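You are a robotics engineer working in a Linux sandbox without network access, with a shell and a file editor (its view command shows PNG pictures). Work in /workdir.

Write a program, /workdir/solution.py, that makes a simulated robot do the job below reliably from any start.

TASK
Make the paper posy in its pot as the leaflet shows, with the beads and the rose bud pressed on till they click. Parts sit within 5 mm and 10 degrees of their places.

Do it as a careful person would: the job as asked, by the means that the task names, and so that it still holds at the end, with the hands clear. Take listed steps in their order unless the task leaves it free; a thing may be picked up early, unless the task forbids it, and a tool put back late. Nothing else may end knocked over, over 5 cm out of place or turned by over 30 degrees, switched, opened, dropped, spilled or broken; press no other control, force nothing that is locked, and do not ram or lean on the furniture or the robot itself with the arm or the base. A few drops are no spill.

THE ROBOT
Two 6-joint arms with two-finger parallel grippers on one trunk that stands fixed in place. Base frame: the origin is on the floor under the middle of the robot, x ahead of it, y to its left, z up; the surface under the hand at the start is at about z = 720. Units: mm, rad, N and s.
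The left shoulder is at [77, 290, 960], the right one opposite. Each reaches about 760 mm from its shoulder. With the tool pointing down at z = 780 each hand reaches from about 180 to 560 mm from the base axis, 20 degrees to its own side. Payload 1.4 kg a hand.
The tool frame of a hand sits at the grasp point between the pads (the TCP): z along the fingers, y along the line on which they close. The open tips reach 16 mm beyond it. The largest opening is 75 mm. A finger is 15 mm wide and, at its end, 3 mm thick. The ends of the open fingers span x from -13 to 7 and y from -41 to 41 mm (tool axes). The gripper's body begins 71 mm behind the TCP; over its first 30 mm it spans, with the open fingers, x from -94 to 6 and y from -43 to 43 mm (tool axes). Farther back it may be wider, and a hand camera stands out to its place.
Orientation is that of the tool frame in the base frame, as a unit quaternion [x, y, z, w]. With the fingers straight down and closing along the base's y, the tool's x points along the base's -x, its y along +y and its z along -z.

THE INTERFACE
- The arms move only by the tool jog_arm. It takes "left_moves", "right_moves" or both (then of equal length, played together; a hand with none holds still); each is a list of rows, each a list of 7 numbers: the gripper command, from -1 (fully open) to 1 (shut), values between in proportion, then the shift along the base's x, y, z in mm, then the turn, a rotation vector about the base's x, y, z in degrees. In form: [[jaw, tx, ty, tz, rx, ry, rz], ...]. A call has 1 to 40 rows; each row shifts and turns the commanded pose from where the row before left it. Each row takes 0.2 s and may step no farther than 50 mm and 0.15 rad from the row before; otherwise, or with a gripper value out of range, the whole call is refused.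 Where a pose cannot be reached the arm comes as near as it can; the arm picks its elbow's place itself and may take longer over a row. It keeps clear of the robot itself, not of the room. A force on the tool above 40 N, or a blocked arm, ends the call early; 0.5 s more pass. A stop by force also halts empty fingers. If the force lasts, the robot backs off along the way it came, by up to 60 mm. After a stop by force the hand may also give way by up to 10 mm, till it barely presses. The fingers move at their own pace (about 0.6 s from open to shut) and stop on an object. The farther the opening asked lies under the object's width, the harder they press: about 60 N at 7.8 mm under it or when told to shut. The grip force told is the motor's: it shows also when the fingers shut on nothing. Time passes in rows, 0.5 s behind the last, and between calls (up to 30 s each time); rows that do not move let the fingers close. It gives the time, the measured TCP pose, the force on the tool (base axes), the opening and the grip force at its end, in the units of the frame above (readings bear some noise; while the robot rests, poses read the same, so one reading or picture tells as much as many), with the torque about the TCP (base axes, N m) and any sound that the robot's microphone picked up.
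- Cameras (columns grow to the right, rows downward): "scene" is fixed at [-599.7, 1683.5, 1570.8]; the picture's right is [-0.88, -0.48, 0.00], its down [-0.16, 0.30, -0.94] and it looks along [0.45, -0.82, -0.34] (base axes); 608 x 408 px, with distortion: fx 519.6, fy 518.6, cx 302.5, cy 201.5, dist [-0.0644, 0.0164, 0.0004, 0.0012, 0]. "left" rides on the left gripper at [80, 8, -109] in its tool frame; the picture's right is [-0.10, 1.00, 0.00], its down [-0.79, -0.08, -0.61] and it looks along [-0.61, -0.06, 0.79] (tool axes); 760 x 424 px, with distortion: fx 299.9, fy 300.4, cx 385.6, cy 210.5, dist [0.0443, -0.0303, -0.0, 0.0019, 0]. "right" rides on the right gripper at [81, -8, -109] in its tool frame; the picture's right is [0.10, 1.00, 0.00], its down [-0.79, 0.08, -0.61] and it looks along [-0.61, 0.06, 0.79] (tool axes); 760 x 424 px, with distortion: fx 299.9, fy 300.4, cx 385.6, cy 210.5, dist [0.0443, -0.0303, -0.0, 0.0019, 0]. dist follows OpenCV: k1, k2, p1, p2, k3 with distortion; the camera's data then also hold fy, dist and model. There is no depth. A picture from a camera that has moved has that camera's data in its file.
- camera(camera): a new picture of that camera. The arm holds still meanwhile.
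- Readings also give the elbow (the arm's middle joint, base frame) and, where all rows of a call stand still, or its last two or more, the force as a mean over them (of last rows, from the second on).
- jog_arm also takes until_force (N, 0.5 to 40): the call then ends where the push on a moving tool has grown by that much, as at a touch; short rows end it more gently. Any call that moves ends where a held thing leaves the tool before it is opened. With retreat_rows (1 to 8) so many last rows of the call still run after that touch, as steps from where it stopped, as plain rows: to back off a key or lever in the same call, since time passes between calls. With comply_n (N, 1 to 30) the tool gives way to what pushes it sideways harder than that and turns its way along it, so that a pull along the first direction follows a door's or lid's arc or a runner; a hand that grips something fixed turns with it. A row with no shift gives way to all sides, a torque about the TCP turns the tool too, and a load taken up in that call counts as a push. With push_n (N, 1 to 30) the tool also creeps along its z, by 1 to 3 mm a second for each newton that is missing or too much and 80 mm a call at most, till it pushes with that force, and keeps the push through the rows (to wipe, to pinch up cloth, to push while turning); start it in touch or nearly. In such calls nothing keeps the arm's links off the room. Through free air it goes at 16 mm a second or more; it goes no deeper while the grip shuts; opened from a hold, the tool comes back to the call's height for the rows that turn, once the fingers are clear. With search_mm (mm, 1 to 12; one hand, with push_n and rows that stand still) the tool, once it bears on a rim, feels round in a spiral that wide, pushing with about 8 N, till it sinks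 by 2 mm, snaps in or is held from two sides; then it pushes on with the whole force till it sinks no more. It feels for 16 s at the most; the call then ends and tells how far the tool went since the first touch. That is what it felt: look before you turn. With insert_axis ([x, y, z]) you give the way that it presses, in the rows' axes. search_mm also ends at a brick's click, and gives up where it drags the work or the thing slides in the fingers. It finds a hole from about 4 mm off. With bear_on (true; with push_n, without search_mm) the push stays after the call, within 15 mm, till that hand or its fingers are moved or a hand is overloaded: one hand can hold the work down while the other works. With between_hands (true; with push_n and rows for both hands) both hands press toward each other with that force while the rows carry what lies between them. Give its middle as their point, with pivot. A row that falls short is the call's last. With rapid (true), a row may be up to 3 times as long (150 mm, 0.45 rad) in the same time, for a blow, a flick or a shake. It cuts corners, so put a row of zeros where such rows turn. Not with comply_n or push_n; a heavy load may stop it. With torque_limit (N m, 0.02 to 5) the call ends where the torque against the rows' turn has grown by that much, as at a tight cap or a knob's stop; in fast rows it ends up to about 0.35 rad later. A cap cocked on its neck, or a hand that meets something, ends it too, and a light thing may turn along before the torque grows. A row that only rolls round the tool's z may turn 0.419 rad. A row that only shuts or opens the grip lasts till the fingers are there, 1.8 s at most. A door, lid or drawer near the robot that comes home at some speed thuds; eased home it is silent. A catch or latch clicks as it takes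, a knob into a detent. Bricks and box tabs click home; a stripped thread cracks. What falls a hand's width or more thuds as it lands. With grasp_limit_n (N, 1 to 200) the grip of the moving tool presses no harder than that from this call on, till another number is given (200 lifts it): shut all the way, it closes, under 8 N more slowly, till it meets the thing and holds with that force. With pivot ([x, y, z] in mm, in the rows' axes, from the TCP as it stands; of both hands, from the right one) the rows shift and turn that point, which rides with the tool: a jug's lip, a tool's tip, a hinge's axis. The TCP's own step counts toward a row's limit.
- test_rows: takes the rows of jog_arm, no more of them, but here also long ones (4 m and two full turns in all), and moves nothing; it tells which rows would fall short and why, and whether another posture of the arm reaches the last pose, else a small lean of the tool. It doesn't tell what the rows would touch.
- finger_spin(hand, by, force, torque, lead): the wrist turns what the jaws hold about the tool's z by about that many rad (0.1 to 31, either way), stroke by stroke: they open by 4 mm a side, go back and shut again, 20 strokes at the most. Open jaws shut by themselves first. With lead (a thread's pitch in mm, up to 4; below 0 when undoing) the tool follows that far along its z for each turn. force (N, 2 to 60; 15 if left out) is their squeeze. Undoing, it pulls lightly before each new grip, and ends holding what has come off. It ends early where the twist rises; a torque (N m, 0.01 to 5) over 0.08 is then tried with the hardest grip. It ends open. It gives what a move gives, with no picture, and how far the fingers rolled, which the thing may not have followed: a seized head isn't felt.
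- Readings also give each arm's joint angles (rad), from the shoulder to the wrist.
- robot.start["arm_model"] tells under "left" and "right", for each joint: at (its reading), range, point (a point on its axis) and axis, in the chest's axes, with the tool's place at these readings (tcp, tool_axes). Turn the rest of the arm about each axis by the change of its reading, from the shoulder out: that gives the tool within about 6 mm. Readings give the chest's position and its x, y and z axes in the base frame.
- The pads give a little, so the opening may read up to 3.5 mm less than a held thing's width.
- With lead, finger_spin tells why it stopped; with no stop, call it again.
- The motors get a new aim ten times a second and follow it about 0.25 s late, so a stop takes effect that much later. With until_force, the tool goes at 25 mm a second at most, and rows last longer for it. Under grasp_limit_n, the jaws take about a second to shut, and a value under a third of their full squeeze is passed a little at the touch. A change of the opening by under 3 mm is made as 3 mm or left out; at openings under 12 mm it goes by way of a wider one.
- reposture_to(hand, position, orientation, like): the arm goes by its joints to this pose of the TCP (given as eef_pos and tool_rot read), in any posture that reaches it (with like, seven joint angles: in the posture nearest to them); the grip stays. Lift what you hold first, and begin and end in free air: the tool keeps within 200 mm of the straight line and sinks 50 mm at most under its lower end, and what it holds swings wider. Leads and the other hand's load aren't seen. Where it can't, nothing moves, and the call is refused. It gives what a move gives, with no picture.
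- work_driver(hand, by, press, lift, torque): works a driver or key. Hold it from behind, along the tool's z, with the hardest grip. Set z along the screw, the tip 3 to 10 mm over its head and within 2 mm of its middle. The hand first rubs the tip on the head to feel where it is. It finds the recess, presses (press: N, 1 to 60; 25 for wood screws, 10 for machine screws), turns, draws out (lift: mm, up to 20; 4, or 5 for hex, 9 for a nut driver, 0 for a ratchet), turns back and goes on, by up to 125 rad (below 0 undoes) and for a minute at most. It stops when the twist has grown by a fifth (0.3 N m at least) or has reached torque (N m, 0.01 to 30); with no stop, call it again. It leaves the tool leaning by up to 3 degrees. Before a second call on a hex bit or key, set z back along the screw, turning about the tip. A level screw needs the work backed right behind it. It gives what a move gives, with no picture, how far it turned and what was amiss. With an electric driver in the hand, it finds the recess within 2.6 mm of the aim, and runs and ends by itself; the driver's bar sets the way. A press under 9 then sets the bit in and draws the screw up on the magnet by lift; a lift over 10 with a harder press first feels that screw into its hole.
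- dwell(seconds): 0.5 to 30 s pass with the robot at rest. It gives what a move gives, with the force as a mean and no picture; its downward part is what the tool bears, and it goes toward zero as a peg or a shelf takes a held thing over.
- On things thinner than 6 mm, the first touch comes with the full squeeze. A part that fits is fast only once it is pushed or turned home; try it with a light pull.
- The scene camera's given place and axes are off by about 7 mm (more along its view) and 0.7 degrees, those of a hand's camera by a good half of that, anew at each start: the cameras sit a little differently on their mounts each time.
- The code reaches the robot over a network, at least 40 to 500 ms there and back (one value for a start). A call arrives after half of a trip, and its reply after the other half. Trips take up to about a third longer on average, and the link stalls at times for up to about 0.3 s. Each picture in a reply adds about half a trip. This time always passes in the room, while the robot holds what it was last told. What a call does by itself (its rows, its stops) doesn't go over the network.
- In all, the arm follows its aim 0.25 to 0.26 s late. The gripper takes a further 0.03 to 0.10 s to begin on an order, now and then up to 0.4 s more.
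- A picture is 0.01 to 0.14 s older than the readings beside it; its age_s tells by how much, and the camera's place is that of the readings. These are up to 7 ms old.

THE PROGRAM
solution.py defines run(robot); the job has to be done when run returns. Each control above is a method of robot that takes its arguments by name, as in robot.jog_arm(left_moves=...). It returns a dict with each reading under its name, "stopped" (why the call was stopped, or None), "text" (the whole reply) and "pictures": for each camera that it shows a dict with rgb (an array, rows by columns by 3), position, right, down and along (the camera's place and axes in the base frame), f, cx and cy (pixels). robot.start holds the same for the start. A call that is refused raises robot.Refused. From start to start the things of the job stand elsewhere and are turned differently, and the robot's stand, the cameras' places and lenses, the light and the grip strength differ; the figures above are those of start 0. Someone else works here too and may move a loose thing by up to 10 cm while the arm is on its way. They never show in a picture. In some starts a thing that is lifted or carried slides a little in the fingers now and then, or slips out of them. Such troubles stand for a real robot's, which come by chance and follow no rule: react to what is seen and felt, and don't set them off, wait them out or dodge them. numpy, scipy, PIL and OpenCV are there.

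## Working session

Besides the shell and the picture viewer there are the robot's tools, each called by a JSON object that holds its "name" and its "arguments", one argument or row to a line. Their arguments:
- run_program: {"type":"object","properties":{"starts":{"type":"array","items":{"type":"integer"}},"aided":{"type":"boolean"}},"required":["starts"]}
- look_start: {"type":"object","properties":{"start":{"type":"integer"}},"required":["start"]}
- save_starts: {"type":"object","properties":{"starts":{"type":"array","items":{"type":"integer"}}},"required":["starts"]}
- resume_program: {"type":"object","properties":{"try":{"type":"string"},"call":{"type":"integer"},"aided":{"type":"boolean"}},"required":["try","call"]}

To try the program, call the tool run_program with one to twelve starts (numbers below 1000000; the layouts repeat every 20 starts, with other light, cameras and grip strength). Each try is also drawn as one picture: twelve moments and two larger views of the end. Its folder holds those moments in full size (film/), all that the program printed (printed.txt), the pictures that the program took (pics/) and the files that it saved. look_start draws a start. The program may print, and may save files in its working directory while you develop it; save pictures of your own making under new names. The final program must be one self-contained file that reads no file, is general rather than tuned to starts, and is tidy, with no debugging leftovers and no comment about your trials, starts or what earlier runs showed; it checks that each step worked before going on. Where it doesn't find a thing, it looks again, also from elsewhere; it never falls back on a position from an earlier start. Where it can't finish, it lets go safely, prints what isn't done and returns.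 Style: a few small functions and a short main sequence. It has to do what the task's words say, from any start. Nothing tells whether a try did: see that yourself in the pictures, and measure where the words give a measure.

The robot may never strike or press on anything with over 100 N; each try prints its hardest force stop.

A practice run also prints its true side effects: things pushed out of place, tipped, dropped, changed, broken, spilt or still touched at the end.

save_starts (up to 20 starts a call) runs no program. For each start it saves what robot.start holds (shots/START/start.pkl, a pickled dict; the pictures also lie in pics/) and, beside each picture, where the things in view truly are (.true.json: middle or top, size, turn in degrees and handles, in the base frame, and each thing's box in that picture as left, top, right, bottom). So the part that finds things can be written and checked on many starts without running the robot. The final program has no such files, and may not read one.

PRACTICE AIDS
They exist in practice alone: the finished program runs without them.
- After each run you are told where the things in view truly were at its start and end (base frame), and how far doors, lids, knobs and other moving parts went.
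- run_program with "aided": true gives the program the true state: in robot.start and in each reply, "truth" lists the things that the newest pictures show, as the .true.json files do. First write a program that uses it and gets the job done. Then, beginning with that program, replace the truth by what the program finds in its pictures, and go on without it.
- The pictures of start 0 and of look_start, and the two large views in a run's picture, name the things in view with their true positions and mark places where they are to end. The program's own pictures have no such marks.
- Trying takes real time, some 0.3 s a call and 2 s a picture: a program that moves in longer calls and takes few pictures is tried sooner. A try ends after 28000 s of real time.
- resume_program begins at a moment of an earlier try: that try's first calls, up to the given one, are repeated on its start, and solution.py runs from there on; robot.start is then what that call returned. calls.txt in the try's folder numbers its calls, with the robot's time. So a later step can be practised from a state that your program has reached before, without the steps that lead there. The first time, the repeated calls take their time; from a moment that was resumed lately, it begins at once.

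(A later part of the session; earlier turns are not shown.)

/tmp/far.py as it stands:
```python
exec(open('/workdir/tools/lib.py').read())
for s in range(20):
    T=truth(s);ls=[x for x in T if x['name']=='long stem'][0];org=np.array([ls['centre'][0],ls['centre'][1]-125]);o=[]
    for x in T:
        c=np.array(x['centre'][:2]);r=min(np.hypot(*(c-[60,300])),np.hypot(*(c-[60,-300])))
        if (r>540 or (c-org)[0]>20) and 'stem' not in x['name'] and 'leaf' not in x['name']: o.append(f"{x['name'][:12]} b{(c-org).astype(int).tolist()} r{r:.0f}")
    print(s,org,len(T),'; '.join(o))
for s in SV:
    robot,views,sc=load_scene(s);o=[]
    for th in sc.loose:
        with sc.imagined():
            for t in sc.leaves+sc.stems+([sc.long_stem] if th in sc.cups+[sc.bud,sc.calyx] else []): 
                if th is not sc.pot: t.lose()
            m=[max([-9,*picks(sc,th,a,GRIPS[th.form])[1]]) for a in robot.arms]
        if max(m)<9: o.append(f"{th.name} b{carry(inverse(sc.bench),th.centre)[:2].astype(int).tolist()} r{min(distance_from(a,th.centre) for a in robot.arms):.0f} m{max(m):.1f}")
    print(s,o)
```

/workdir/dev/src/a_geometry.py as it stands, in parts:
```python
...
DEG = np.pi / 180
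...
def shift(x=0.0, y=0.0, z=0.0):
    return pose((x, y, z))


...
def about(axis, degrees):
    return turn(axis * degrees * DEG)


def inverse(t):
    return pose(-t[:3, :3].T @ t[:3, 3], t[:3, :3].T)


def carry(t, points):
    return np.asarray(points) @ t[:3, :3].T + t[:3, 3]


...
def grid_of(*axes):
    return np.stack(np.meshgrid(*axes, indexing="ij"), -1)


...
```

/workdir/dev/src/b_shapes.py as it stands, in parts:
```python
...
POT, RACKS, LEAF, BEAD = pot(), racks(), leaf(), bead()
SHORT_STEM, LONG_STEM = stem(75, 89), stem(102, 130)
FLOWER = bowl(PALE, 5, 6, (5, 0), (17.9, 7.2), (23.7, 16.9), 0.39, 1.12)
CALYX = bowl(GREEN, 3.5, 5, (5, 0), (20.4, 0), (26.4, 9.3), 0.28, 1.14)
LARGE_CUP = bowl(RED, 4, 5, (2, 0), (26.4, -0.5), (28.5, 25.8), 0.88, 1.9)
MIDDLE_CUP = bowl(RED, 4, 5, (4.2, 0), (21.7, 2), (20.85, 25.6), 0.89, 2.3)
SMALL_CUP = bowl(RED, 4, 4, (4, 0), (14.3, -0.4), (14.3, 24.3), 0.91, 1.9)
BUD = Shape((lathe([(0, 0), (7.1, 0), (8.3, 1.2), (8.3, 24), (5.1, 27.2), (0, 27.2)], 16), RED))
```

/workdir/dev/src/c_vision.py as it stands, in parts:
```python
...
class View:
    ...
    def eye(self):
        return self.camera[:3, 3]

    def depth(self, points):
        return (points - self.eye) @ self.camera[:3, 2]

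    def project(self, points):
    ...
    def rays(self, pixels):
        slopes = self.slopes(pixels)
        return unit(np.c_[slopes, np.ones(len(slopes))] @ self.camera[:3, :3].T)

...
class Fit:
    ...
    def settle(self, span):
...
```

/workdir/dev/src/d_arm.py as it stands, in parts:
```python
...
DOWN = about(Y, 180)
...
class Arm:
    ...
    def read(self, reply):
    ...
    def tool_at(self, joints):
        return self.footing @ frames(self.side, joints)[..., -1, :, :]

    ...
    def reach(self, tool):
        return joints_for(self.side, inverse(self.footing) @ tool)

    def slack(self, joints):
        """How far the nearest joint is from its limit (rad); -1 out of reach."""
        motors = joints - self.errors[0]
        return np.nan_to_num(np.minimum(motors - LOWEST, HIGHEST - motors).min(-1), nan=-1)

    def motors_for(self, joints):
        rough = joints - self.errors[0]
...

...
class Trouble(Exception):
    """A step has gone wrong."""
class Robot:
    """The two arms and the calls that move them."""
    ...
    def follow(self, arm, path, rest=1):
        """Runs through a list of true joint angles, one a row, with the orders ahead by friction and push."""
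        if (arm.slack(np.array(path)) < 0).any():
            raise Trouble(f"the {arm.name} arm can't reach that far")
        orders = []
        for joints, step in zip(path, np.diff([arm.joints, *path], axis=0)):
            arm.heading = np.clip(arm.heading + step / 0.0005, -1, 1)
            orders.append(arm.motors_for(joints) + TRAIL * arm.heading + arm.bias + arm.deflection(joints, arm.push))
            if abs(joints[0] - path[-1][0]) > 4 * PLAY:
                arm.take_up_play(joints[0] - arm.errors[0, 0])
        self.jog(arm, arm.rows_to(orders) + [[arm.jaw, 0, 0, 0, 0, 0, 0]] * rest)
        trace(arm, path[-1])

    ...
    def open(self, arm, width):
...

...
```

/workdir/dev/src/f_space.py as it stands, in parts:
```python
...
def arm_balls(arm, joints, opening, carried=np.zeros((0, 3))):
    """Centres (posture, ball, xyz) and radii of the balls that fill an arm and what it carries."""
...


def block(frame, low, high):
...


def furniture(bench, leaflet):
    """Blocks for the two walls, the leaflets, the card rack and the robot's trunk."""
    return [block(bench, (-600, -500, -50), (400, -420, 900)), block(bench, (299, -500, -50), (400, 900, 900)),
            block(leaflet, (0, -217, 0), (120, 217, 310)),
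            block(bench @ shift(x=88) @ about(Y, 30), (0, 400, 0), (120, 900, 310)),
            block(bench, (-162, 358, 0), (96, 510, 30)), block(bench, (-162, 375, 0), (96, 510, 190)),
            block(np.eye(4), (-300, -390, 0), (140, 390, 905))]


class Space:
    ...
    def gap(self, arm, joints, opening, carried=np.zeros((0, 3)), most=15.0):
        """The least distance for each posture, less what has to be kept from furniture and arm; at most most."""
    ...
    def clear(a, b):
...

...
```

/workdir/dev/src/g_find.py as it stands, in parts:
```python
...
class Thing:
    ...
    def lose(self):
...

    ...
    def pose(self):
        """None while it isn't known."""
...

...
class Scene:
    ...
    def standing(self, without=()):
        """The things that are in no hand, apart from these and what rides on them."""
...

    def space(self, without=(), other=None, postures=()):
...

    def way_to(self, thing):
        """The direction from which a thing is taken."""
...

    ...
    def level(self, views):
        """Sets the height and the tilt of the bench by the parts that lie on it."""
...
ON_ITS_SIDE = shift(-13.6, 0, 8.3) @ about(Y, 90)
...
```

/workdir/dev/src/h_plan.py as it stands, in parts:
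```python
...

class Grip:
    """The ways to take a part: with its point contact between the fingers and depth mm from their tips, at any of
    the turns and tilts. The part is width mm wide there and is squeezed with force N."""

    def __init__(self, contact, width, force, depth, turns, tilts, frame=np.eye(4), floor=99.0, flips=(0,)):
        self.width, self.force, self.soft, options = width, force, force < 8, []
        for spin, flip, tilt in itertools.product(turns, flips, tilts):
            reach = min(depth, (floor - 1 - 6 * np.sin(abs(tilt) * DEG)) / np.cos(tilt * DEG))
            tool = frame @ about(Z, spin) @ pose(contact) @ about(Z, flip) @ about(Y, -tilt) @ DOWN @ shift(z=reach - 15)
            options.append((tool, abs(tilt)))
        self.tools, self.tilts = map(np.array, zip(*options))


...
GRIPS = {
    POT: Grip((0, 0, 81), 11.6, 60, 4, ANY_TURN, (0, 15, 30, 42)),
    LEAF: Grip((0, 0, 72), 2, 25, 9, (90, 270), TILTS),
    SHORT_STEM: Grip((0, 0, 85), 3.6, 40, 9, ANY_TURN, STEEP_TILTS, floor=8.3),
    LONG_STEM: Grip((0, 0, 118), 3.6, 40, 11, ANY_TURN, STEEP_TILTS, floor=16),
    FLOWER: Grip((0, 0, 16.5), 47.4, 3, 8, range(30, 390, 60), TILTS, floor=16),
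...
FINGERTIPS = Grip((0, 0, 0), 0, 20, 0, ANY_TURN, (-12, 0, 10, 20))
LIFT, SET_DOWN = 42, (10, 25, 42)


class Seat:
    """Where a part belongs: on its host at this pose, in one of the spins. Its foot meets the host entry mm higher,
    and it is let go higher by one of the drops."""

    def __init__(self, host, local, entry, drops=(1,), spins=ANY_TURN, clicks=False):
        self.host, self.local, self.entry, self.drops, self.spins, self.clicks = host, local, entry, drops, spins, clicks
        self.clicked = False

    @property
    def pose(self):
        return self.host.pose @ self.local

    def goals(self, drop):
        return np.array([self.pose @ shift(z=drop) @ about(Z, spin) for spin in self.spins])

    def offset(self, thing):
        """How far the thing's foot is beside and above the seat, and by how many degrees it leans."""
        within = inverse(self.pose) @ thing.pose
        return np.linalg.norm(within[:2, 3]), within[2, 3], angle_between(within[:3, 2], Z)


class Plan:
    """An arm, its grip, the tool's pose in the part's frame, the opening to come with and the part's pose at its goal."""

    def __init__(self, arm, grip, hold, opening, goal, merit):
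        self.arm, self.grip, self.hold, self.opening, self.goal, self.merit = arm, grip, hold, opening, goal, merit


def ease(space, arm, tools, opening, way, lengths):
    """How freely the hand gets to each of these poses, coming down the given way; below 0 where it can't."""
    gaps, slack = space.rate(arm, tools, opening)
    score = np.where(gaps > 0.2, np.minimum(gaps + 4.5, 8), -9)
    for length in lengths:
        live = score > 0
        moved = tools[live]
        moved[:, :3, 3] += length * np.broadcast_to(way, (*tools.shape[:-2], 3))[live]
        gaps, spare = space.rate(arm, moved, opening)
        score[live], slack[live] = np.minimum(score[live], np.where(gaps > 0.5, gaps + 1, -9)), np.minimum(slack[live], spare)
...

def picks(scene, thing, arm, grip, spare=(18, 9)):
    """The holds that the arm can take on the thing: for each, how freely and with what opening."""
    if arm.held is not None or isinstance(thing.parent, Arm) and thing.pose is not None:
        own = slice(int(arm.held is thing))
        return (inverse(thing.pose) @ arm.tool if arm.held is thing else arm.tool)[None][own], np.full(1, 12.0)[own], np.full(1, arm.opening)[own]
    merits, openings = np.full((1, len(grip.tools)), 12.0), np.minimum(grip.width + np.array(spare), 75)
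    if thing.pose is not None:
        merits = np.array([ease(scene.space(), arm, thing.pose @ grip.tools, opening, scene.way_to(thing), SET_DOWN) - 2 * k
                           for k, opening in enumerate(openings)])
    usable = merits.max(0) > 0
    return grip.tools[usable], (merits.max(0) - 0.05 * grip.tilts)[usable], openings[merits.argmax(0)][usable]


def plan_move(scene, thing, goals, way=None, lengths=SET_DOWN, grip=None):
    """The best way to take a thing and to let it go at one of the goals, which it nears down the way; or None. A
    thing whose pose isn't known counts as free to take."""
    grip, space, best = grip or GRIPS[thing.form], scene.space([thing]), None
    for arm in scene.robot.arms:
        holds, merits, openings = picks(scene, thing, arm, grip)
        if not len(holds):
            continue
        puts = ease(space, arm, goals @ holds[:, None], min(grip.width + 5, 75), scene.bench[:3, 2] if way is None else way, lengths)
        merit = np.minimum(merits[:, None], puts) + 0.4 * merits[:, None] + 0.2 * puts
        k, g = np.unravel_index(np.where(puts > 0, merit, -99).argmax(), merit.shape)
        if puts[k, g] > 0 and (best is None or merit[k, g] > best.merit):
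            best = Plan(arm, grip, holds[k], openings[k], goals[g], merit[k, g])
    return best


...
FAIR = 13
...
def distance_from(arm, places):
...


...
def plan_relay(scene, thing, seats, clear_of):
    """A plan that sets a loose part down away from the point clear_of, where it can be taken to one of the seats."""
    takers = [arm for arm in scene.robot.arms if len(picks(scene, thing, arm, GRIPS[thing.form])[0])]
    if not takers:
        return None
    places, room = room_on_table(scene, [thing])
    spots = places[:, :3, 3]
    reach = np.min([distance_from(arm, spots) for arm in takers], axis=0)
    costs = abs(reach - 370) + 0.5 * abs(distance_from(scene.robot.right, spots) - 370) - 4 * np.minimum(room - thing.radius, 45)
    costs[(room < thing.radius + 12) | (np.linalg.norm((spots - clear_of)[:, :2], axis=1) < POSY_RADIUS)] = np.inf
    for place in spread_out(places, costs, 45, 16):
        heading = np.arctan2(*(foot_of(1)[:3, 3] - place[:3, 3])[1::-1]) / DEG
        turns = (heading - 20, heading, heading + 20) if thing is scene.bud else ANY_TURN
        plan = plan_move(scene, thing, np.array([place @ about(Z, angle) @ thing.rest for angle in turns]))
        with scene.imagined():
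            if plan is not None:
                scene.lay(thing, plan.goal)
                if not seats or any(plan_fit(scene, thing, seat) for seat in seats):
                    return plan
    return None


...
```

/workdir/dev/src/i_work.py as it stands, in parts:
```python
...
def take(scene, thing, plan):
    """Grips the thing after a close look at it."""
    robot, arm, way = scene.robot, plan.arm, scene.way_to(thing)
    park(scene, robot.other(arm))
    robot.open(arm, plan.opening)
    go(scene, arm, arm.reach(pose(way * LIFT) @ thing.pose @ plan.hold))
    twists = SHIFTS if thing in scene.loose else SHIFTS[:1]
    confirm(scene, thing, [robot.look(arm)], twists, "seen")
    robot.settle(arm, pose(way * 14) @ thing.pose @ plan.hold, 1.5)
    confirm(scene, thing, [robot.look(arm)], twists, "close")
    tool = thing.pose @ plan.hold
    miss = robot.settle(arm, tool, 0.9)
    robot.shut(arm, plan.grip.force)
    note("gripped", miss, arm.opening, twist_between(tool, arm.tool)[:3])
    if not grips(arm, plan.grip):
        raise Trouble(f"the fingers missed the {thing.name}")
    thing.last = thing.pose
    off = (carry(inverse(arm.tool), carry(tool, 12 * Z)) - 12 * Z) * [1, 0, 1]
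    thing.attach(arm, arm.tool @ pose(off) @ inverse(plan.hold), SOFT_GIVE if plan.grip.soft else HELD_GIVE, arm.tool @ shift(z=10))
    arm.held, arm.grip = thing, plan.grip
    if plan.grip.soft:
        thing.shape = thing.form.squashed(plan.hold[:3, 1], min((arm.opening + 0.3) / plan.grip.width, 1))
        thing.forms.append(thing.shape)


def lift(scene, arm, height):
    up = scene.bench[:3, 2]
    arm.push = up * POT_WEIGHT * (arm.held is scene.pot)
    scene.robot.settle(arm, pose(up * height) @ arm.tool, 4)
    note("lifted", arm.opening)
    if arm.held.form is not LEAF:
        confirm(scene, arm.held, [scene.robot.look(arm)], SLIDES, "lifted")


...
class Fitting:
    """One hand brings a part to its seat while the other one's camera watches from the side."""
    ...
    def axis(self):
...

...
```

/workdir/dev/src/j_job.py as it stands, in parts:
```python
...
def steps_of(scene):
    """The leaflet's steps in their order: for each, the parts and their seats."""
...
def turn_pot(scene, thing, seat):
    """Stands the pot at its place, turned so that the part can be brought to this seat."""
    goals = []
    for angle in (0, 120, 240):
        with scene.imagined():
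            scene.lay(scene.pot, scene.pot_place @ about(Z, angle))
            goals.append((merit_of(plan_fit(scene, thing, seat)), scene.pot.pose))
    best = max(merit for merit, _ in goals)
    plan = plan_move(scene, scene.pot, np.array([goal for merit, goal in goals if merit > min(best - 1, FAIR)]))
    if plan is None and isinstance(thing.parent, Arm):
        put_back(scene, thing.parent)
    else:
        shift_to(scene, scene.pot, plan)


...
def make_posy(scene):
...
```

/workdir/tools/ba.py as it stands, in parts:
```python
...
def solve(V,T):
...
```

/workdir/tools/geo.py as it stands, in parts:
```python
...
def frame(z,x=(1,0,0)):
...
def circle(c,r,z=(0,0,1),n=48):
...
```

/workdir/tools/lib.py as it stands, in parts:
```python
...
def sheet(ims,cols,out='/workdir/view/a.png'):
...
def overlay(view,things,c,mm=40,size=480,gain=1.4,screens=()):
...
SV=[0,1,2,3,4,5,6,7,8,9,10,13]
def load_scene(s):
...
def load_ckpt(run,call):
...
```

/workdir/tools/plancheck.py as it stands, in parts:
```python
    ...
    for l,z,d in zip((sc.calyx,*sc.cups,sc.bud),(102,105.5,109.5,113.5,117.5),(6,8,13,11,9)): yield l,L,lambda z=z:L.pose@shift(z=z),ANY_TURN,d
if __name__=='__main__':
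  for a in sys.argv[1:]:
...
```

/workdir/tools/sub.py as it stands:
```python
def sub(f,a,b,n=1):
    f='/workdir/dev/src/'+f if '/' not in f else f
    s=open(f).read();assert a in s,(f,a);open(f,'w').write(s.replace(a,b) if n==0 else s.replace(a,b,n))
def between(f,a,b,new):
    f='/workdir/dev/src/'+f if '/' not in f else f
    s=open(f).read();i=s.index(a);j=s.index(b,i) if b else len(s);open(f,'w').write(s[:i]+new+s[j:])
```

```bash
cd /workdir && export OMP_NUM_THREADS=1 OPENBLAS_NUM_THREADS=1; cat > /tmp/far2.py <<'E'
exec(open('/workdir/tools/lib.py').read())
HARD=[(2,'bud'),(3,'bud'),(4,'bud'),(13,'bud'),(8,'bud'),(9,'bud'),(2,'bead'),(4,'bead'),(5,'bead'),(9,'bead'),(13,'bead'),(7,'bead')]
def options(th):
    out=[];par=[]
    if th.form is BEAD: frame,c,spins,fl=np.eye(4),(0,0,6),range(0,360,10),(0,)
    else: frame,c,spins,fl=inverse(ON_ITS_SIDE),(0,0,8.3),(0,180),(0,)
    for sp in spins:
        for tilt in range(-40,51,5):
            for lean in range(-40,41,10):
                out.append(frame@about(Z,sp)@pose(c)@about(X,lean)@about(Y,-tilt)@DOWN@shift(z=-15+1.0));par.append((sp,tilt,lean))
    return np.array(out),np.array(par)
for s,name in HARD:
    robot,views,sc=load_scene(s)
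    for t in sc.leaves+sc.stems+([sc.long_stem] if name=='bud' else []): t.lose()
    for th in sc.loose:
        if th.name!=name or max(max([-9,*picks(sc,th,a,GRIPS[th.form])[1]]) for a in robot.arms)>8: continue
        T,par=options(th);b=inverse(sc.bench)@th.pose
        for a in robot.arms:
            m=ease(sc.space(),a,th.pose@T,22,sc.bench[:3,2],(10,25));J=a.slack(a.reach(th.pose@T))
            if (J>0.06).any():
                o=np.argsort(-(m-0.03*abs(par[:,2])))[:3]
                print(s,name,b[:2,3].round(),'axis',b[:2,2],a.name,'r',distance_from(a,th.centre).round(),'reach',(J>0.06).sum(),'ok',(m>0).sum(),[(par[k].tolist(),round(float(m[k]),1)) for k in o if m[k]>0])
E
python3 /tmp/far2.py
```

```text
2 bud [ -25. -352.] axis [-0.73 -0.68] right r 489.0 reach 169 ok 3 [([180, -15, -10], 7.4), ([180, -10, -20], 7.4), ([180, -5, -20], 6.4)]
3 bud [  87. -298.] axis [0.26 0.96] right r 539.0 reach 144 ok 26 [([0, 0, -10], 9.7), ([180, 0, 10], 9.7), ([180, 5, 10], 9.6)]
4 bud [-153. -391.] axis [-0.39  0.92] right r 403.0 reach 126 ok 6 [([180, 50, 0], 9.2), ([180, 45, 0], 7.7), ([180, 45, -10], 7.7)]
13 bud [-193. -379.] axis [0.85 0.52] right r 347.0 reach 260 ok 10 [([0, -20, -10], 8.7), ([0, -25, -10], 8.5), ([0, -5, -20], 7.9)]
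8 bud [   0. -350.] axis [-0.95  0.32] right r 439.0 reach 111 ok 22 [([180, 35, 0], 9.7), ([180, 40, 0], 9.6), ([180, 45, 0], 9.4)]
9 bud [-35. -78.] axis [-0.29 -0.96] right r 430.0 reach 207 ok 89 [([180, 0, 0], 10.9), ([180, 5, 0], 10.9), ([180, -5, 0], 10.8)]
9 bud [-35. -78.] axis [-0.29 -0.96] left r 716.0 reach 6 ok 0 []
2 bead [125. 327.] axis [-0.  0.] left r 613.0 reach 895 ok 0 []
4 bead [ 54. 145.] axis [-0.  0.] right r 593.0 reach 1104 ok 4 [([40, 25, 10], 7.4), ([50, 25, 10], 7.4), ([60, 25, 0], 6.2)]
4 bead [ 54. 145.] axis [-0.  0.] left r 617.0 reach 905 ok 2 [([300, 45, 0], 8.1), ([110, -20, -10], 6.3)]
5 bead [ 48. 141.] axis [-0.  0.] right r 588.0 reach 1149 ok 0 []
5 bead [ 48. 141.] axis [-0.  0.] left r 617.0 reach 835 ok 0 []
9 bead [161. 303.] axis [-0. -0.] left r 663.0 reach 378 ok 0 []
13 bead [ 74. 318.] axis [ 0. -0.] right r 671.0 reach 358 ok 1 [([40, 45, 0], 8.9)]
13 bead [ 74. 318.] axis [ 0. -0.] left r 534.0 reach 1629 ok 14 [([60, 40, 0], 9.7), ([40, 45, 0], 9.0), ([30, 50, 0], 8.6)]
7 bead [170. 303.] axis [-0. -0.] left r 609.0 reach 1011 ok 26 [([40, 30, 0], 10.4), ([30, 30, 0], 10.4), ([20, 30, 0], 10.3)]
```

```bash
cd /workdir && export OMP_NUM_THREADS=1 OPENBLAS_NUM_THREADS=1 && cat > /tmp/cr.py <<'E'
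exec(open('/workdir/tools/lib.py').read())
ims=[]
for s in (2,9,5):
    robot,views,sc=load_scene(s);p=carry(sc.bench,[20,380,60])
    vs=[v for v in sorted(views,key=lambda v:np.linalg.norm(v.project(p)-[380,140])) if v.depth(p)>50][:2]
    for v in vs:
        im=(255*(v.raw/255.)**(1/1.4)).astype(np.uint8)
        for lo,hi in (((-162,358,0),(96,510,30)),((-162,375,0),(96,510,190))):
            C=grid_of(*zip(lo,hi)).reshape(-1,3)
            for a,b in itertools.combinations(C,2):
                if (a!=b).sum()==1:
                    P=carry(sc.bench,np.linspace(a,b,30))
                    for q in v.project(P[v.depth(P)>40]): cv2.circle(im,tuple(np.int32(q)),1,(0,255,255),-1)
        ims.append(np.ascontiguousarray(im[::-1,::-1]))
sheet(ims,2)
E
python3 /tmp/cr.py
```

```text
(no output)
```

View /workdir/view/a.png

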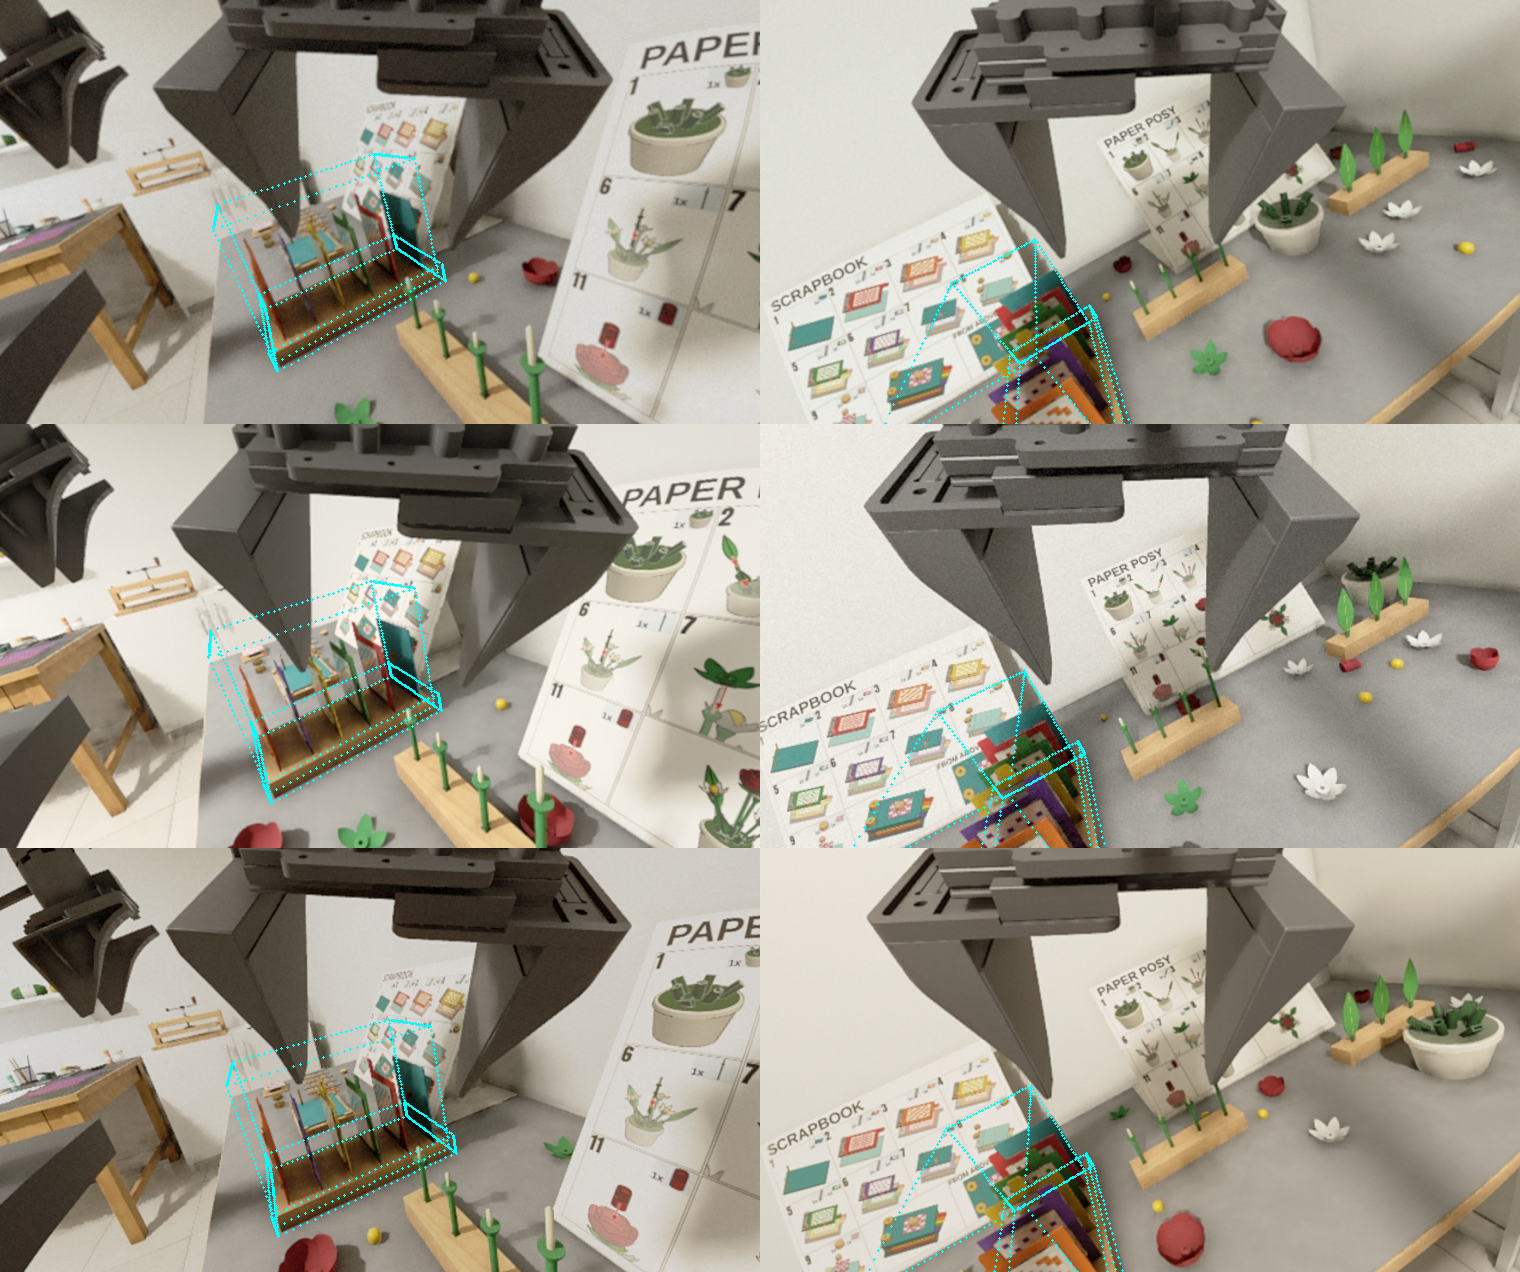

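```bash
cd /workdir && export OMP_NUM_THREADS=1 OPENBLAS_NUM_THREADS=1 && cat > /tmp/cr2.py <<'E'
exec(open('/workdir/tools/lib.py').read())
P=[]
for s in SV:
    robot,views,sc=load_scene(s);P.append(carry(inverse(sc.bench),robot.points))
P=np.concatenate(P);Q=P[(P[:,1]>330)&(P[:,1]<520)&(P[:,0]>-200)&(P[:,0]<130)&(P[:,2]>10)]
for x0 in range(-180,120,20):
    q=Q[(Q[:,0]>x0)&(Q[:,0]<x0+20)]
    if len(q)>3: print(x0,len(q),'x',np.median(q[:,0]).round(),'y',np.percentile(q[:,1],[0,5,95,100]).round(),'z',np.percentile(q[:,2],[50,95,100]).round())
robot,views,sc=load_scene(2);ims=[]
v=sorted(views,key=lambda v:np.linalg.norm(v.project(carry(sc.bench,[20,380,60]))-[380,140]))
for w in v[:1]+v[2:4]:
    im=overlay(w,[],carry(sc.bench,[-20,400,90]),170,530)
    c=carry(sc.bench,[-20,400,90]);half=max(10,int(170*300/w.depth(c)));s=530/2/half;o=np.round(w.project(c)-half)
    for x in (-140,80):
        for y,z in ((375,160),(385,160),(375,30),(385,30),(485,160),(375,140)):
            q=529-((w.project(carry(sc.bench,[x,y,z]))-o)*s+(s-1)/2);cv2.circle(im,tuple(np.int32(q)),2,(0,255,255),-1)
    ims.append(im)
sheet(ims,3)
E
python3 /tmp/cr2.py
```

```text
-160 20 x -148.0 y [352. 355. 427. 428.] z [ 23.  58. 107.]
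-140 14 x -136.0 y [341. 356. 375. 375.] z [30. 35. 36.]
-120 15 x -103.0 y [368. 370. 441. 443.] z [105. 115. 120.]
80 4 x 83.0 y [364. 364. 469. 478.] z [110. 207. 209.]
```

View /workdir/view/a.png

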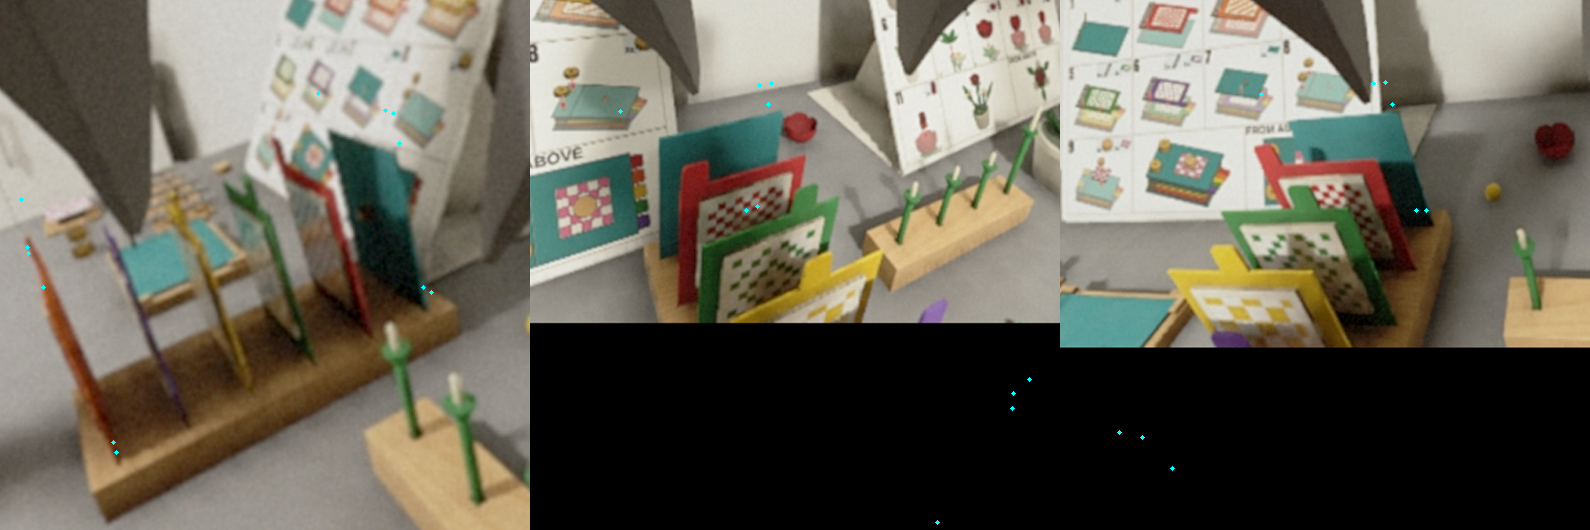

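```bash
cd /workdir && export OMP_NUM_THREADS=1 OPENBLAS_NUM_THREADS=1 && cat > /tmp/cr3.py <<'E'
exec(open('/workdir/tools/lib.py').read())
robot,views,sc=load_scene(2)
v=sorted(views,key=lambda v:np.linalg.norm(v.project(carry(sc.bench,[20,380,60]))-[380,140]));W=v[:1]+v[2:4];c=carry(sc.bench,[-20,400,90])
def tri(pts):
    A=0;b=0
    for w,q in zip(W,pts):
        if q is None: continue
        half=max(10,int(170*300/w.depth(c)));s=530/2/half;o=np.round(w.project(c)-half);px=(529-np.array(q)-(s-1)/2)/s+o
        r=w.rays([px])[0];M=np.eye(3)-np.outer(r,r);A=A+M;b=b+M@w.eye
    return carry(inverse(sc.bench),np.linalg.solve(A,b)).round()
print(tri([(332,131),(130,138),(230,122)]),tri([(416,172),(252,112),(340,113)]),tri([(274,136),(152,166),(196,146)]),tri([(424,303),None,(373,225)]),tri([(322,176),(275,156),(312,161)]))
print(tri([(170,188),(277,259),(152,249)]),tri([(458,318),None,(389,213)]))
E
python3 /tmp/cr3.py
```

```text
[ 73. 462. 136.] [ 79. 365. 129.] [ 28. 459. 148.] [ 66. 366.  30.] [ 23. 373. 136.]
[-57. 422. 150.] [ 88. 360.  15.]
```

```bash
cd /workdir && export OMP_NUM_THREADS=1 OPENBLAS_NUM_THREADS=1 && python3 - <<'E'
exec(open('/workdir/tools/sub.py').read())
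sub('f_space.py','block(bench, (-162, 358, 0), (96, 510, 30)), block(bench, (-162, 375, 0), (96, 510, 190)),','block(bench, (-162, 356, 0), (93, 490, 30)), block(bench, (-152, 364, 0), (80, 480, 148)),')
E
cat > /tmp/far3.py <<'E'
exec(open('/workdir/tools/lib.py').read())
def why(sc,a,J,op):
    c,r=arm_balls(a,J,op);c=c[0];sp=sc.space();o=[]
    loc=carry(inverse(a.tool_at(J)),c)
    def rep(n,g):
        k=g.argmin()
        if g[k]<6:o.append(f"{n} {g[k]:.0f} r{r[k]:.0f}@{loc[k].round().astype(int).tolist()}")
    rep('table',c@sp.level[:3]+sp.level[3]-r)
    for n,(frame,half) in zip(['wall','back','leaflet','l2','crack','cards','trunk'],sp.blocks):
        out=abs(carry(frame,c))-half;rep(n,np.linalg.norm(np.maximum(out,0),axis=1)+np.minimum(out.max(1),0)-r-np.minimum(r,8))
    for t in sc.standing(): rep(t.name,cKDTree(carry(t.pose,t.shape.skin)).query(c)[0]-r)
    return o
if __name__=='__main__':
  for s,b in ((2,(125,327)),(9,(161,303)),(5,(48,141)),(4,(54,145))):
    robot,views,sc=load_scene(s)
    for t in sc.leaves+sc.stems: t.lose()
    th=min(sc.beads,key=lambda t:np.linalg.norm(carry(inverse(sc.bench),t.centre)[:2]-b))
    par=np.array(list(itertools.product(range(0,360,6),range(-50,56,4),range(-40,41,8))))
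    T=np.array([about(Z,sp)@shift(z=6)@about(X,le)@about(Y,-ti)@DOWN@shift(z=-14.5) for sp,ti,le in par])
    for a in robot.arms:
        J=a.reach(th.pose@T);ok=a.slack(J)>0.05
        if not ok.any(): continue
        sp=sc.space([th]);g=np.concatenate([sp.gap(a,j,22) for j in np.array_split(J[ok],ok.sum()//400+1)])
        for k in np.argsort(-g)[:2]: print(s,a.name,par[ok][k],g[k].round(1),'slack',a.slack(J[ok][k]).round(2),why(sc,a,J[ok][k],22))
E
python3 /tmp/far3.py
```

```text
2 left [204 -22   8] 0.9 slack 0.07 ['table 1 r1@[-5, -13, 14]', 'bead 4 r1@[0, -13, 14]']
2 left [204 -26   8] 0.5 slack 0.08 ['table 1 r1@[-5, -13, 14]', 'racks 1 r14@[-81, -41, -73]', 'bead 4 r1@[0, -13, 14]']
9 left [78 42 -8] -0.0 slack 0.2 ['table -0 r1@[4, 13, 14]', 'cards 1 r35@[-44, 0, -137]', 'racks 1 r22@[86, 0, -120]', 'bead 4 r1@[1, -13, 14]']
9 left [ 96  38 -16] -1.4 slack 0.08 ['table -1 r1@[4, 13, 14]', 'l2 3 r14@[-81, 41, -73]', 'cards 1 r35@[-44, 0, -137]', 'racks 3 r22@[86, 16, -120]', 'bead 4 r1@[0, 13, 14]']
5 right [30 22  8] 1.4 slack 0.12 ['table 1 r1@[4, -13, 14]', 'stem 6 r13@[6, 0, -123]', 'bead 4 r1@[0, -13, 14]']
5 right [288 -18   8] 1.4 slack 0.21 ['table 1 r1@[-5, -13, 14]', 'middle cup 4 r10@[-80, -25, -49]', 'bead 4 r1@[0, -13, 14]']
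5 left [312  38  -8] 0.3 slack 0.22 ['table 0 r1@[4, 13, 14]', 'racks 3 r5@[1, -17, -18]', 'stem 2 r14@[-51, -41, -73]', 'bead 4 r1@[1, 13, 14]']
5 left [318  38  -8] 0.3 slack 0.38 ['table 0 r1@[4, 13, 14]', 'racks 3 r5@[1, -17, -18]', 'stem 1 r14@[-51, -41, -73]', 'bead 4 r1@[1, 13, 14]']
4 right [24 26  0] 2.8 slack 0.14 ['table 3 r1@[4, 13, 14]', 'stem 3 r14@[-5, -20, -73]', 'bead 4 r1@[1, 13, 14]']
4 right [66 26  0] 2.8 slack 0.29 ['table 3 r1@[4, 13, 14]', 'stem 3 r14@[-5, 20, -73]', 'bead 4 r1@[0, -13, 14]']
4 left [108  -2 -16] 1.1 slack 0.08 ['table 1 r1@[-5, 13, 14]', 'stem 2 r13@[38, 0, -123]', 'bead 4 r1@[1, 13, 14]']
4 left [300  46   0] 0.9 slack 0.25 ['table 1 r1@[4, 13, 14]', 'racks 1 r22@[86, 0, -120]', 'bead 4 r1@[0, 13, 14]']
```

```bash
cd /workdir && export OMP_NUM_THREADS=1 OPENBLAS_NUM_THREADS=1; cat > /tmp/e6.py <<'E'
exec(open('/workdir/tools/sub.py').read())
between('h_plan.py','class Grip:','class Seat:','''LIFT, SET_DOWN = 42, (10, 25, 42)
ANY_TURN, TILTS = range(0, 360, 15), (-25, -12, 0, 10, 20, 28, 35)


class Grip:
    """The ways to take a part: with its point contact between the fingers and depth mm from their tips, which keep
    above what lies floor mm under it, at any of the turns, tilts and leans. The part is width mm wide there and is
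    squeezed with force N. An awkward grip is come to along the fingers, the others along the part's axis."""

    def __init__(self, contact, width, force, depth, turns=ANY_TURN, tilts=TILTS, floor=99.0, flips=(0,), frame=np.eye(4)):
        self.contact, self.width, self.force, self.depth, self.floor = contact, width, force, depth, floor
        self.turns, self.flips, self.frame, self.soft = turns, flips, frame, force < 8
        self.awkward, self.lengths = False, SET_DOWN
        self.set_out(tilts, (0,))

    def set_out(self, tilts, leans):
        options = []
        for flip, lean, tilt in itertools.product(self.flips, leans, tilts):
            aside = 3.5 * np.sin(tilt * DEG) * (self.floor < 10)
            room = self.floor - 1 - (6 - abs(aside)) * np.sin(abs(tilt) * DEG) - (self.width / 2 + 5) * np.sin(abs(lean) * DEG)
            reach = np.clip(room / np.cos(tilt * DEG), min(self.depth, 1.5), self.depth)
            tool = pose(self.contact) @ about(Z, flip) @ about(X, lean) @ about(Y, -tilt) @ DOWN @ shift(-aside, 0, reach - 15)
            options.append((tool, abs(tilt) + 2 * abs(lean)))
        tools, tilts = map(np.array, zip(*options))
        self.tools = np.concatenate([self.frame @ about(Z, spin) @ tools for spin in self.turns])
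        self.tilts = np.tile(tilts, len(self.turns))

    def stretched(self, leans):
        """The same grip with many more attitudes, for a part that is hard to get at."""
        grip = copy.copy(self)
        grip.awkward, grip.lengths, grip.turns = True, (10, 25), range(0, 360, 6) if self.turns is ANY_TURN else self.turns
        grip.set_out(range(-46, 57, 4), leans)
        return grip

    def ways(self, scene, thing, holds):
        """The directions from which these holds are come to."""
        return -(thing.pose @ holds)[..., :3, 2] if self.awkward else scene.way_to(thing)


GRIPS = {
    POT: Grip((0, 0, 81), 11.6, 60, 4, tilts=(0, 15, 30, 42)),
    LEAF: Grip((0, 0, 72), 2, 25, 9, (90, 270)),
    SHORT_STEM: Grip((0, 0, 85), 3.6, 40, 9, tilts=(*TILTS, 42), floor=8.3),
    LONG_STEM: Grip((0, 0, 118), 3.6, 40, 11, tilts=(*TILTS, 42), floor=14),
    FLOWER: Grip((0, 0, 16.5), 47.4, 3, 8, range(30, 390, 60), floor=16),
    CALYX: Grip((8.2, 0, 9), 50.2, 3, 6, range(0, 360, 72), floor=9, flips=(0, 180)),
    LARGE_CUP: Grip((0, 0, 20), 56, 3, 5),
    MIDDLE_CUP: Grip((0, 0, 19), 42, 3, 5),
    SMALL_CUP: Grip((0, 0, 18), 28.6, 3, 5),
    BEAD: Grip((0, 0, 6), 15.2, 45, 3.2, tilts=TILTS[:-1], floor=5.5),
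    BUD: Grip((5, 0, 8.3), 16.6, 15, 5, (0,), (*TILTS, 42), 8.3, (0, 180), inverse(ON_ITS_SIDE))}
LEANS = {POT: (0,), FLOWER: (-6, 0, 6), CALYX: (-5, 0, 5), BUD: range(-24, 25, 6)}
AWKWARD = {shape: grip.stretched(LEANS.get(shape, (-12, -6, 0, 6, 12))) for shape, grip in GRIPS.items()}
FINGERTIPS = Grip((0, 0, 0), 0, 20, 0, tilts=(-12, 0, 10, 20))


''')
between('h_plan.py','def picks(','def plan_move(','''def picks(scene, thing, arm, grip):
    """The holds that the arm can take on the thing: for each, how freely and with what opening."""
    if arm.held is thing:
        return np.array([inverse(thing.local)]), np.array([12.0]), np.array([arm.opening])
    merits, openings = np.full((1, len(grip.tools)), 12.0), np.minimum(grip.width + np.array([18, 10, 6]), 75)
    if arm.held is not None or isinstance(thing.parent, Arm) and thing.pose is not None:
        merits = -merits
    elif thing.pose is not None:
        space, ways = scene.space(), grip.ways(scene, thing, grip.tools)
        merits = np.array([ease(space, arm, thing.pose @ grip.tools, opening, ways, grip.lengths) - 1.5 * k
                           for k, opening in enumerate(openings[:2 + grip.awkward])])
    rated = merits.max(0) - 0.05 * grip.tilts
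    usable = np.argsort(-rated)[:min((merits.max(0) > 0).sum(), 12 if grip.awkward else 999)]
    return grip.tools[usable], rated[usable], openings[merits.argmax(0)][usable]


def easiest_grip(scene, thing):
    """The part's usual grip, or its awkward one where that leaves more room, and the arms that can take it so."""
    for grip in (GRIPS[thing.form], AWKWARD[thing.form]):
        merits = np.array([max(picks(scene, thing, arm, grip)[1], default=-9) for arm in scene.robot.arms])
        if merits.max() > 8:
            break
    return grip, [arm for arm, merit in zip(scene.robot.arms, merits) if merit > max(merits.max() - 3, -9)]


''')
between('h_plan.py','''    takers = [arm for arm''','''    if not takers''','''    grip, takers = easiest_grip(scene, thing)
''')
sub('h_plan.py','''for angle in turns]))
        with scene''','''for angle in turns]), grip=grip)
        with scene''')
sub('h_plan.py','''    usable = np.argsort(-rated)[:min((merits.max(0) > 0).sum(), 12 if grip.awkward else 999)]
''','''    usable = sorted(np.flatnonzero(merits.max(0) > 0), key=lambda k: -rated[k])[:12 if grip.awkward else None]
''')
sub('i_work.py','''    robot, arm, way = scene.robot, plan.arm, scene.way_to(thing)
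''','''    robot, arm, way = scene.robot, plan.arm, plan.grip.ways(scene, thing, plan.hold)
''')
sub('i_work.py','pose(way * LIFT) @ thing.pose @ plan.hold))','pose(way * plan.grip.lengths[-1]) @ thing.pose @ plan.hold))')
sub('i_work.py','''    scene.robot.settle(arm, pose(up * height) @ arm.tool, 4)
''','''    lifted = arm.tool @ shift(z=-arm.grip.lengths[-1]) if arm.grip.awkward else pose(up * height) @ arm.tool
    scene.robot.settle(arm, lifted, 4)
''')
sub('j_job.py','''    plan = plan_move(scene, scene.pot, np.array([goal for merit, goal in goals if merit > min(best - 1, FAIR)]))
''','''    goals = np.array([goal for merit, goal in goals if merit > min(best - 1, FAIR)])
    plan = plan_move(scene, scene.pot, goals, grip=easiest_grip(scene, scene.pot)[0])
''')
E
python3 /tmp/e6.py; cat > tools/dry.py <<'E'
# dry run of the whole job without pictures: dry.py [-v] starts (surveyed scenes) or run:call checkpoints
exec(open('/workdir/tools/lib.py').read())
VERB='-v' in sys.argv;LOGS=[];ROWS=[0]
def note(*a):
    s=' '.join(str(np.round(x,1) if isinstance(x,(float,np.floating,np.ndarray)) else x) for x in a)
    if s.startswith(('=====','TROUBLE')):
        LOGS.append(s)
        if VERB: print(s,round(time.process_time()),flush=True)
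def _follow(self,arm,path,rest=1):
    if (arm.slack(np.array(path))<0).any(): raise Trouble("can't reach that far")
    arm.play=0;arm.motors=arm.motors_for(path[-1]);ROWS[0]+=len(path)+rest+3
    for _ in range(3): arm.motors=arm.motors+path[-1]-arm.joints
Robot.follow=_follow;Robot.jog=lambda *a,**k:None;Robot.look=lambda *a:None
def _open(self,arm,w): arm.opening=w;arm.jaw=0
Robot.open=_open
_take=take
def take(scene,thing,plan):
    Robot.shut=lambda self,arm,f:setattr(arm,'opening',plan.grip.width*(0.83 if plan.grip.soft and thing.form is not CALYX else 1)-0.5)
    _take(scene,thing,plan);Robot.shut=lambda self,arm,f:setattr(arm,'opening',0)
Robot.shut=lambda self,arm,f:setattr(arm,'opening',0)
def confirm(*a): pass
Fitting.measure=lambda *a:None
def press(robot,arm,tool,axis): robot.follow(arm,[arm.reach(tool)]);return True
for s in [a for a in sys.argv[1:] if a!='-v']:
    if ':' in s:
        r,c=s.split(':');sc=load_ckpt(r,int(c) if c else min(int(f.split('_')[-1][:-4]) for f in glob.glob(f'/workdir/runs/{r}/ckpt/*')))
        if not c: del sc.pot_place
    else: robot,views,sc=load_scene(int(s))
    sc.steps=steps_of(sc);LOGS.clear();t=time.process_time();ROWS[0]=0
    try: make_posy(sc);res='DONE'
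    except Trouble as e: res=f'FAIL {e}'
    low=[l[6:44] for l in LOGS if l.startswith('=====') and any(w.replace('.','').replace('-','').isdigit() and '.' in w and float(w)<11 for w in l.split('left' if ' left ' in l else 'right')[-1].split()[:1])]
    print(s,res,'cpu',round(time.process_time()-t),'rows s',ROWS[0]//5,'moves',sum('move' in l for l in LOGS),'low',low,sorted({l for l in LOGS if l.startswith('TROUBLE')}),flush=True)
E
python3 tools/dry.py -v 0
```

```text
===== move large cup right 18.6 [ 412.3 -259.5] 6
===== move bead right 16.6 [ 393.6 -459.6] 7
===== move pot right 17.2 [371.1 -59.8] 9
===== fit leaf right 18.6 tilt 0.0 drop 1.0 9
===== fit leaf right 18.6 tilt 0.0 drop 1.0 12
===== move pot right 17.7 [371.1 -59.8] 16
===== fit leaf right 18.6 tilt 0.0 drop 1.0 16
===== fit stem left 18.6 tilt 0.0 drop 1.0 22
===== fit stem left 17.2 tilt 12.0 drop 1.0 28
===== fit stem right 16.6 tilt 28.0 drop 1.0 33
===== fit star flower right 18.6 tilt 0.0 drop 1.5 38
===== fit star flower right 17.1 tilt 20.0 drop 1.5 40
===== fit star flower right 14.7 tilt 35.0 drop 1.5 41
===== fit bead right 14.3 tilt 20.0 drop 1.0 45
===== fit bead right 13.5 tilt 25.0 drop 1.0 48
===== fit bead right 12.2 tilt 12.0 drop 1.0 50
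===== fit stem right 17.2 tilt 20.0 drop 1.0 52
===== fit calyx left 13.9 tilt 20.0 drop 2.0 57
===== fit large cup right 17.9 tilt 10.0 drop 2.0 60
===== fit middle cup right 15.2 tilt 28.0 drop 4.0 63
===== fit small cup right 13.3 tilt 28.0 drop 7.0 67
===== move bud right 16.8 [311.3  68. ] 74
===== fit bud left 10.2 tilt 65.0 drop 7.0 75
===== press home bud right 9.6 0 78
0 DONE cpu 77 rows s 913 moves 5 low ['fit bud left 10.2 tilt 65.0 drop 7.0', 'press home bud right 9.6 0'] []
```

```bash
cd /workdir && export OMP_NUM_THREADS=1 OPENBLAS_NUM_THREADS=1 && (timeout 570 python3 tools/dry.py 1 2 3 4 5 > /tmp/d1.txt 2>&1 & timeout 570 python3 tools/dry.py 6 7 8 9 13 > /tmp/d2.txt 2>&1; wait); cut -c1-420 /tmp/d1.txt /tmp/d2.txt
```

```text
1 DONE cpu 129 rows s 912 moves 5 low ['press home bud right 10.2 0'] ['TROUBLE there is no place to look from']
2 FAIL the middle cup isn't done after 9 tries cpu 61 rows s 719 moves 13 low ['move bead left 4.8 [343.   54.3]'] ['TROUBLE there is no way to move the middle cup']
3 FAIL the bead isn't done after 9 tries cpu 57 rows s 531 moves 4 low [] ['TROUBLE there is no place to look from']
4 FAIL the bud isn't done after 9 tries cpu 128 rows s 807 moves 14 low ['fit bead right 8.3 tilt 28.0 drop 1.0', 'move calyx left 8.4 [325.1  28.1]'] ['TROUBLE there is no way to move the bud']
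5 FAIL the calyx isn't done after 9 tries cpu 51 rows s 616 moves 13 low ['move bead right 6.5 [ 428.8 -269.8]'] ['TROUBLE there is no way to move the calyx']
6 DONE cpu 87 rows s 995 moves 8 low ['press home bud right 9.9 0'] []
7 FAIL the bud isn't done after 9 tries cpu 100 rows s 812 moves 13 low [] ['TROUBLE there is no way to move the bud']
8 DONE cpu 72 rows s 848 moves 4 low ['press home bud right 9.7 0'] []
9 FAIL the bead isn't done after 9 tries cpu 43 rows s 528 moves 12 low [] ['TROUBLE there is no way to move the bead']
13 FAIL the bud isn't done after 9 tries cpu 108 rows s 818 moves 14 low ['move bead right 10.4 [ 389.5 -468.3]'] ['TROUBLE there is no way to move the bud']
```

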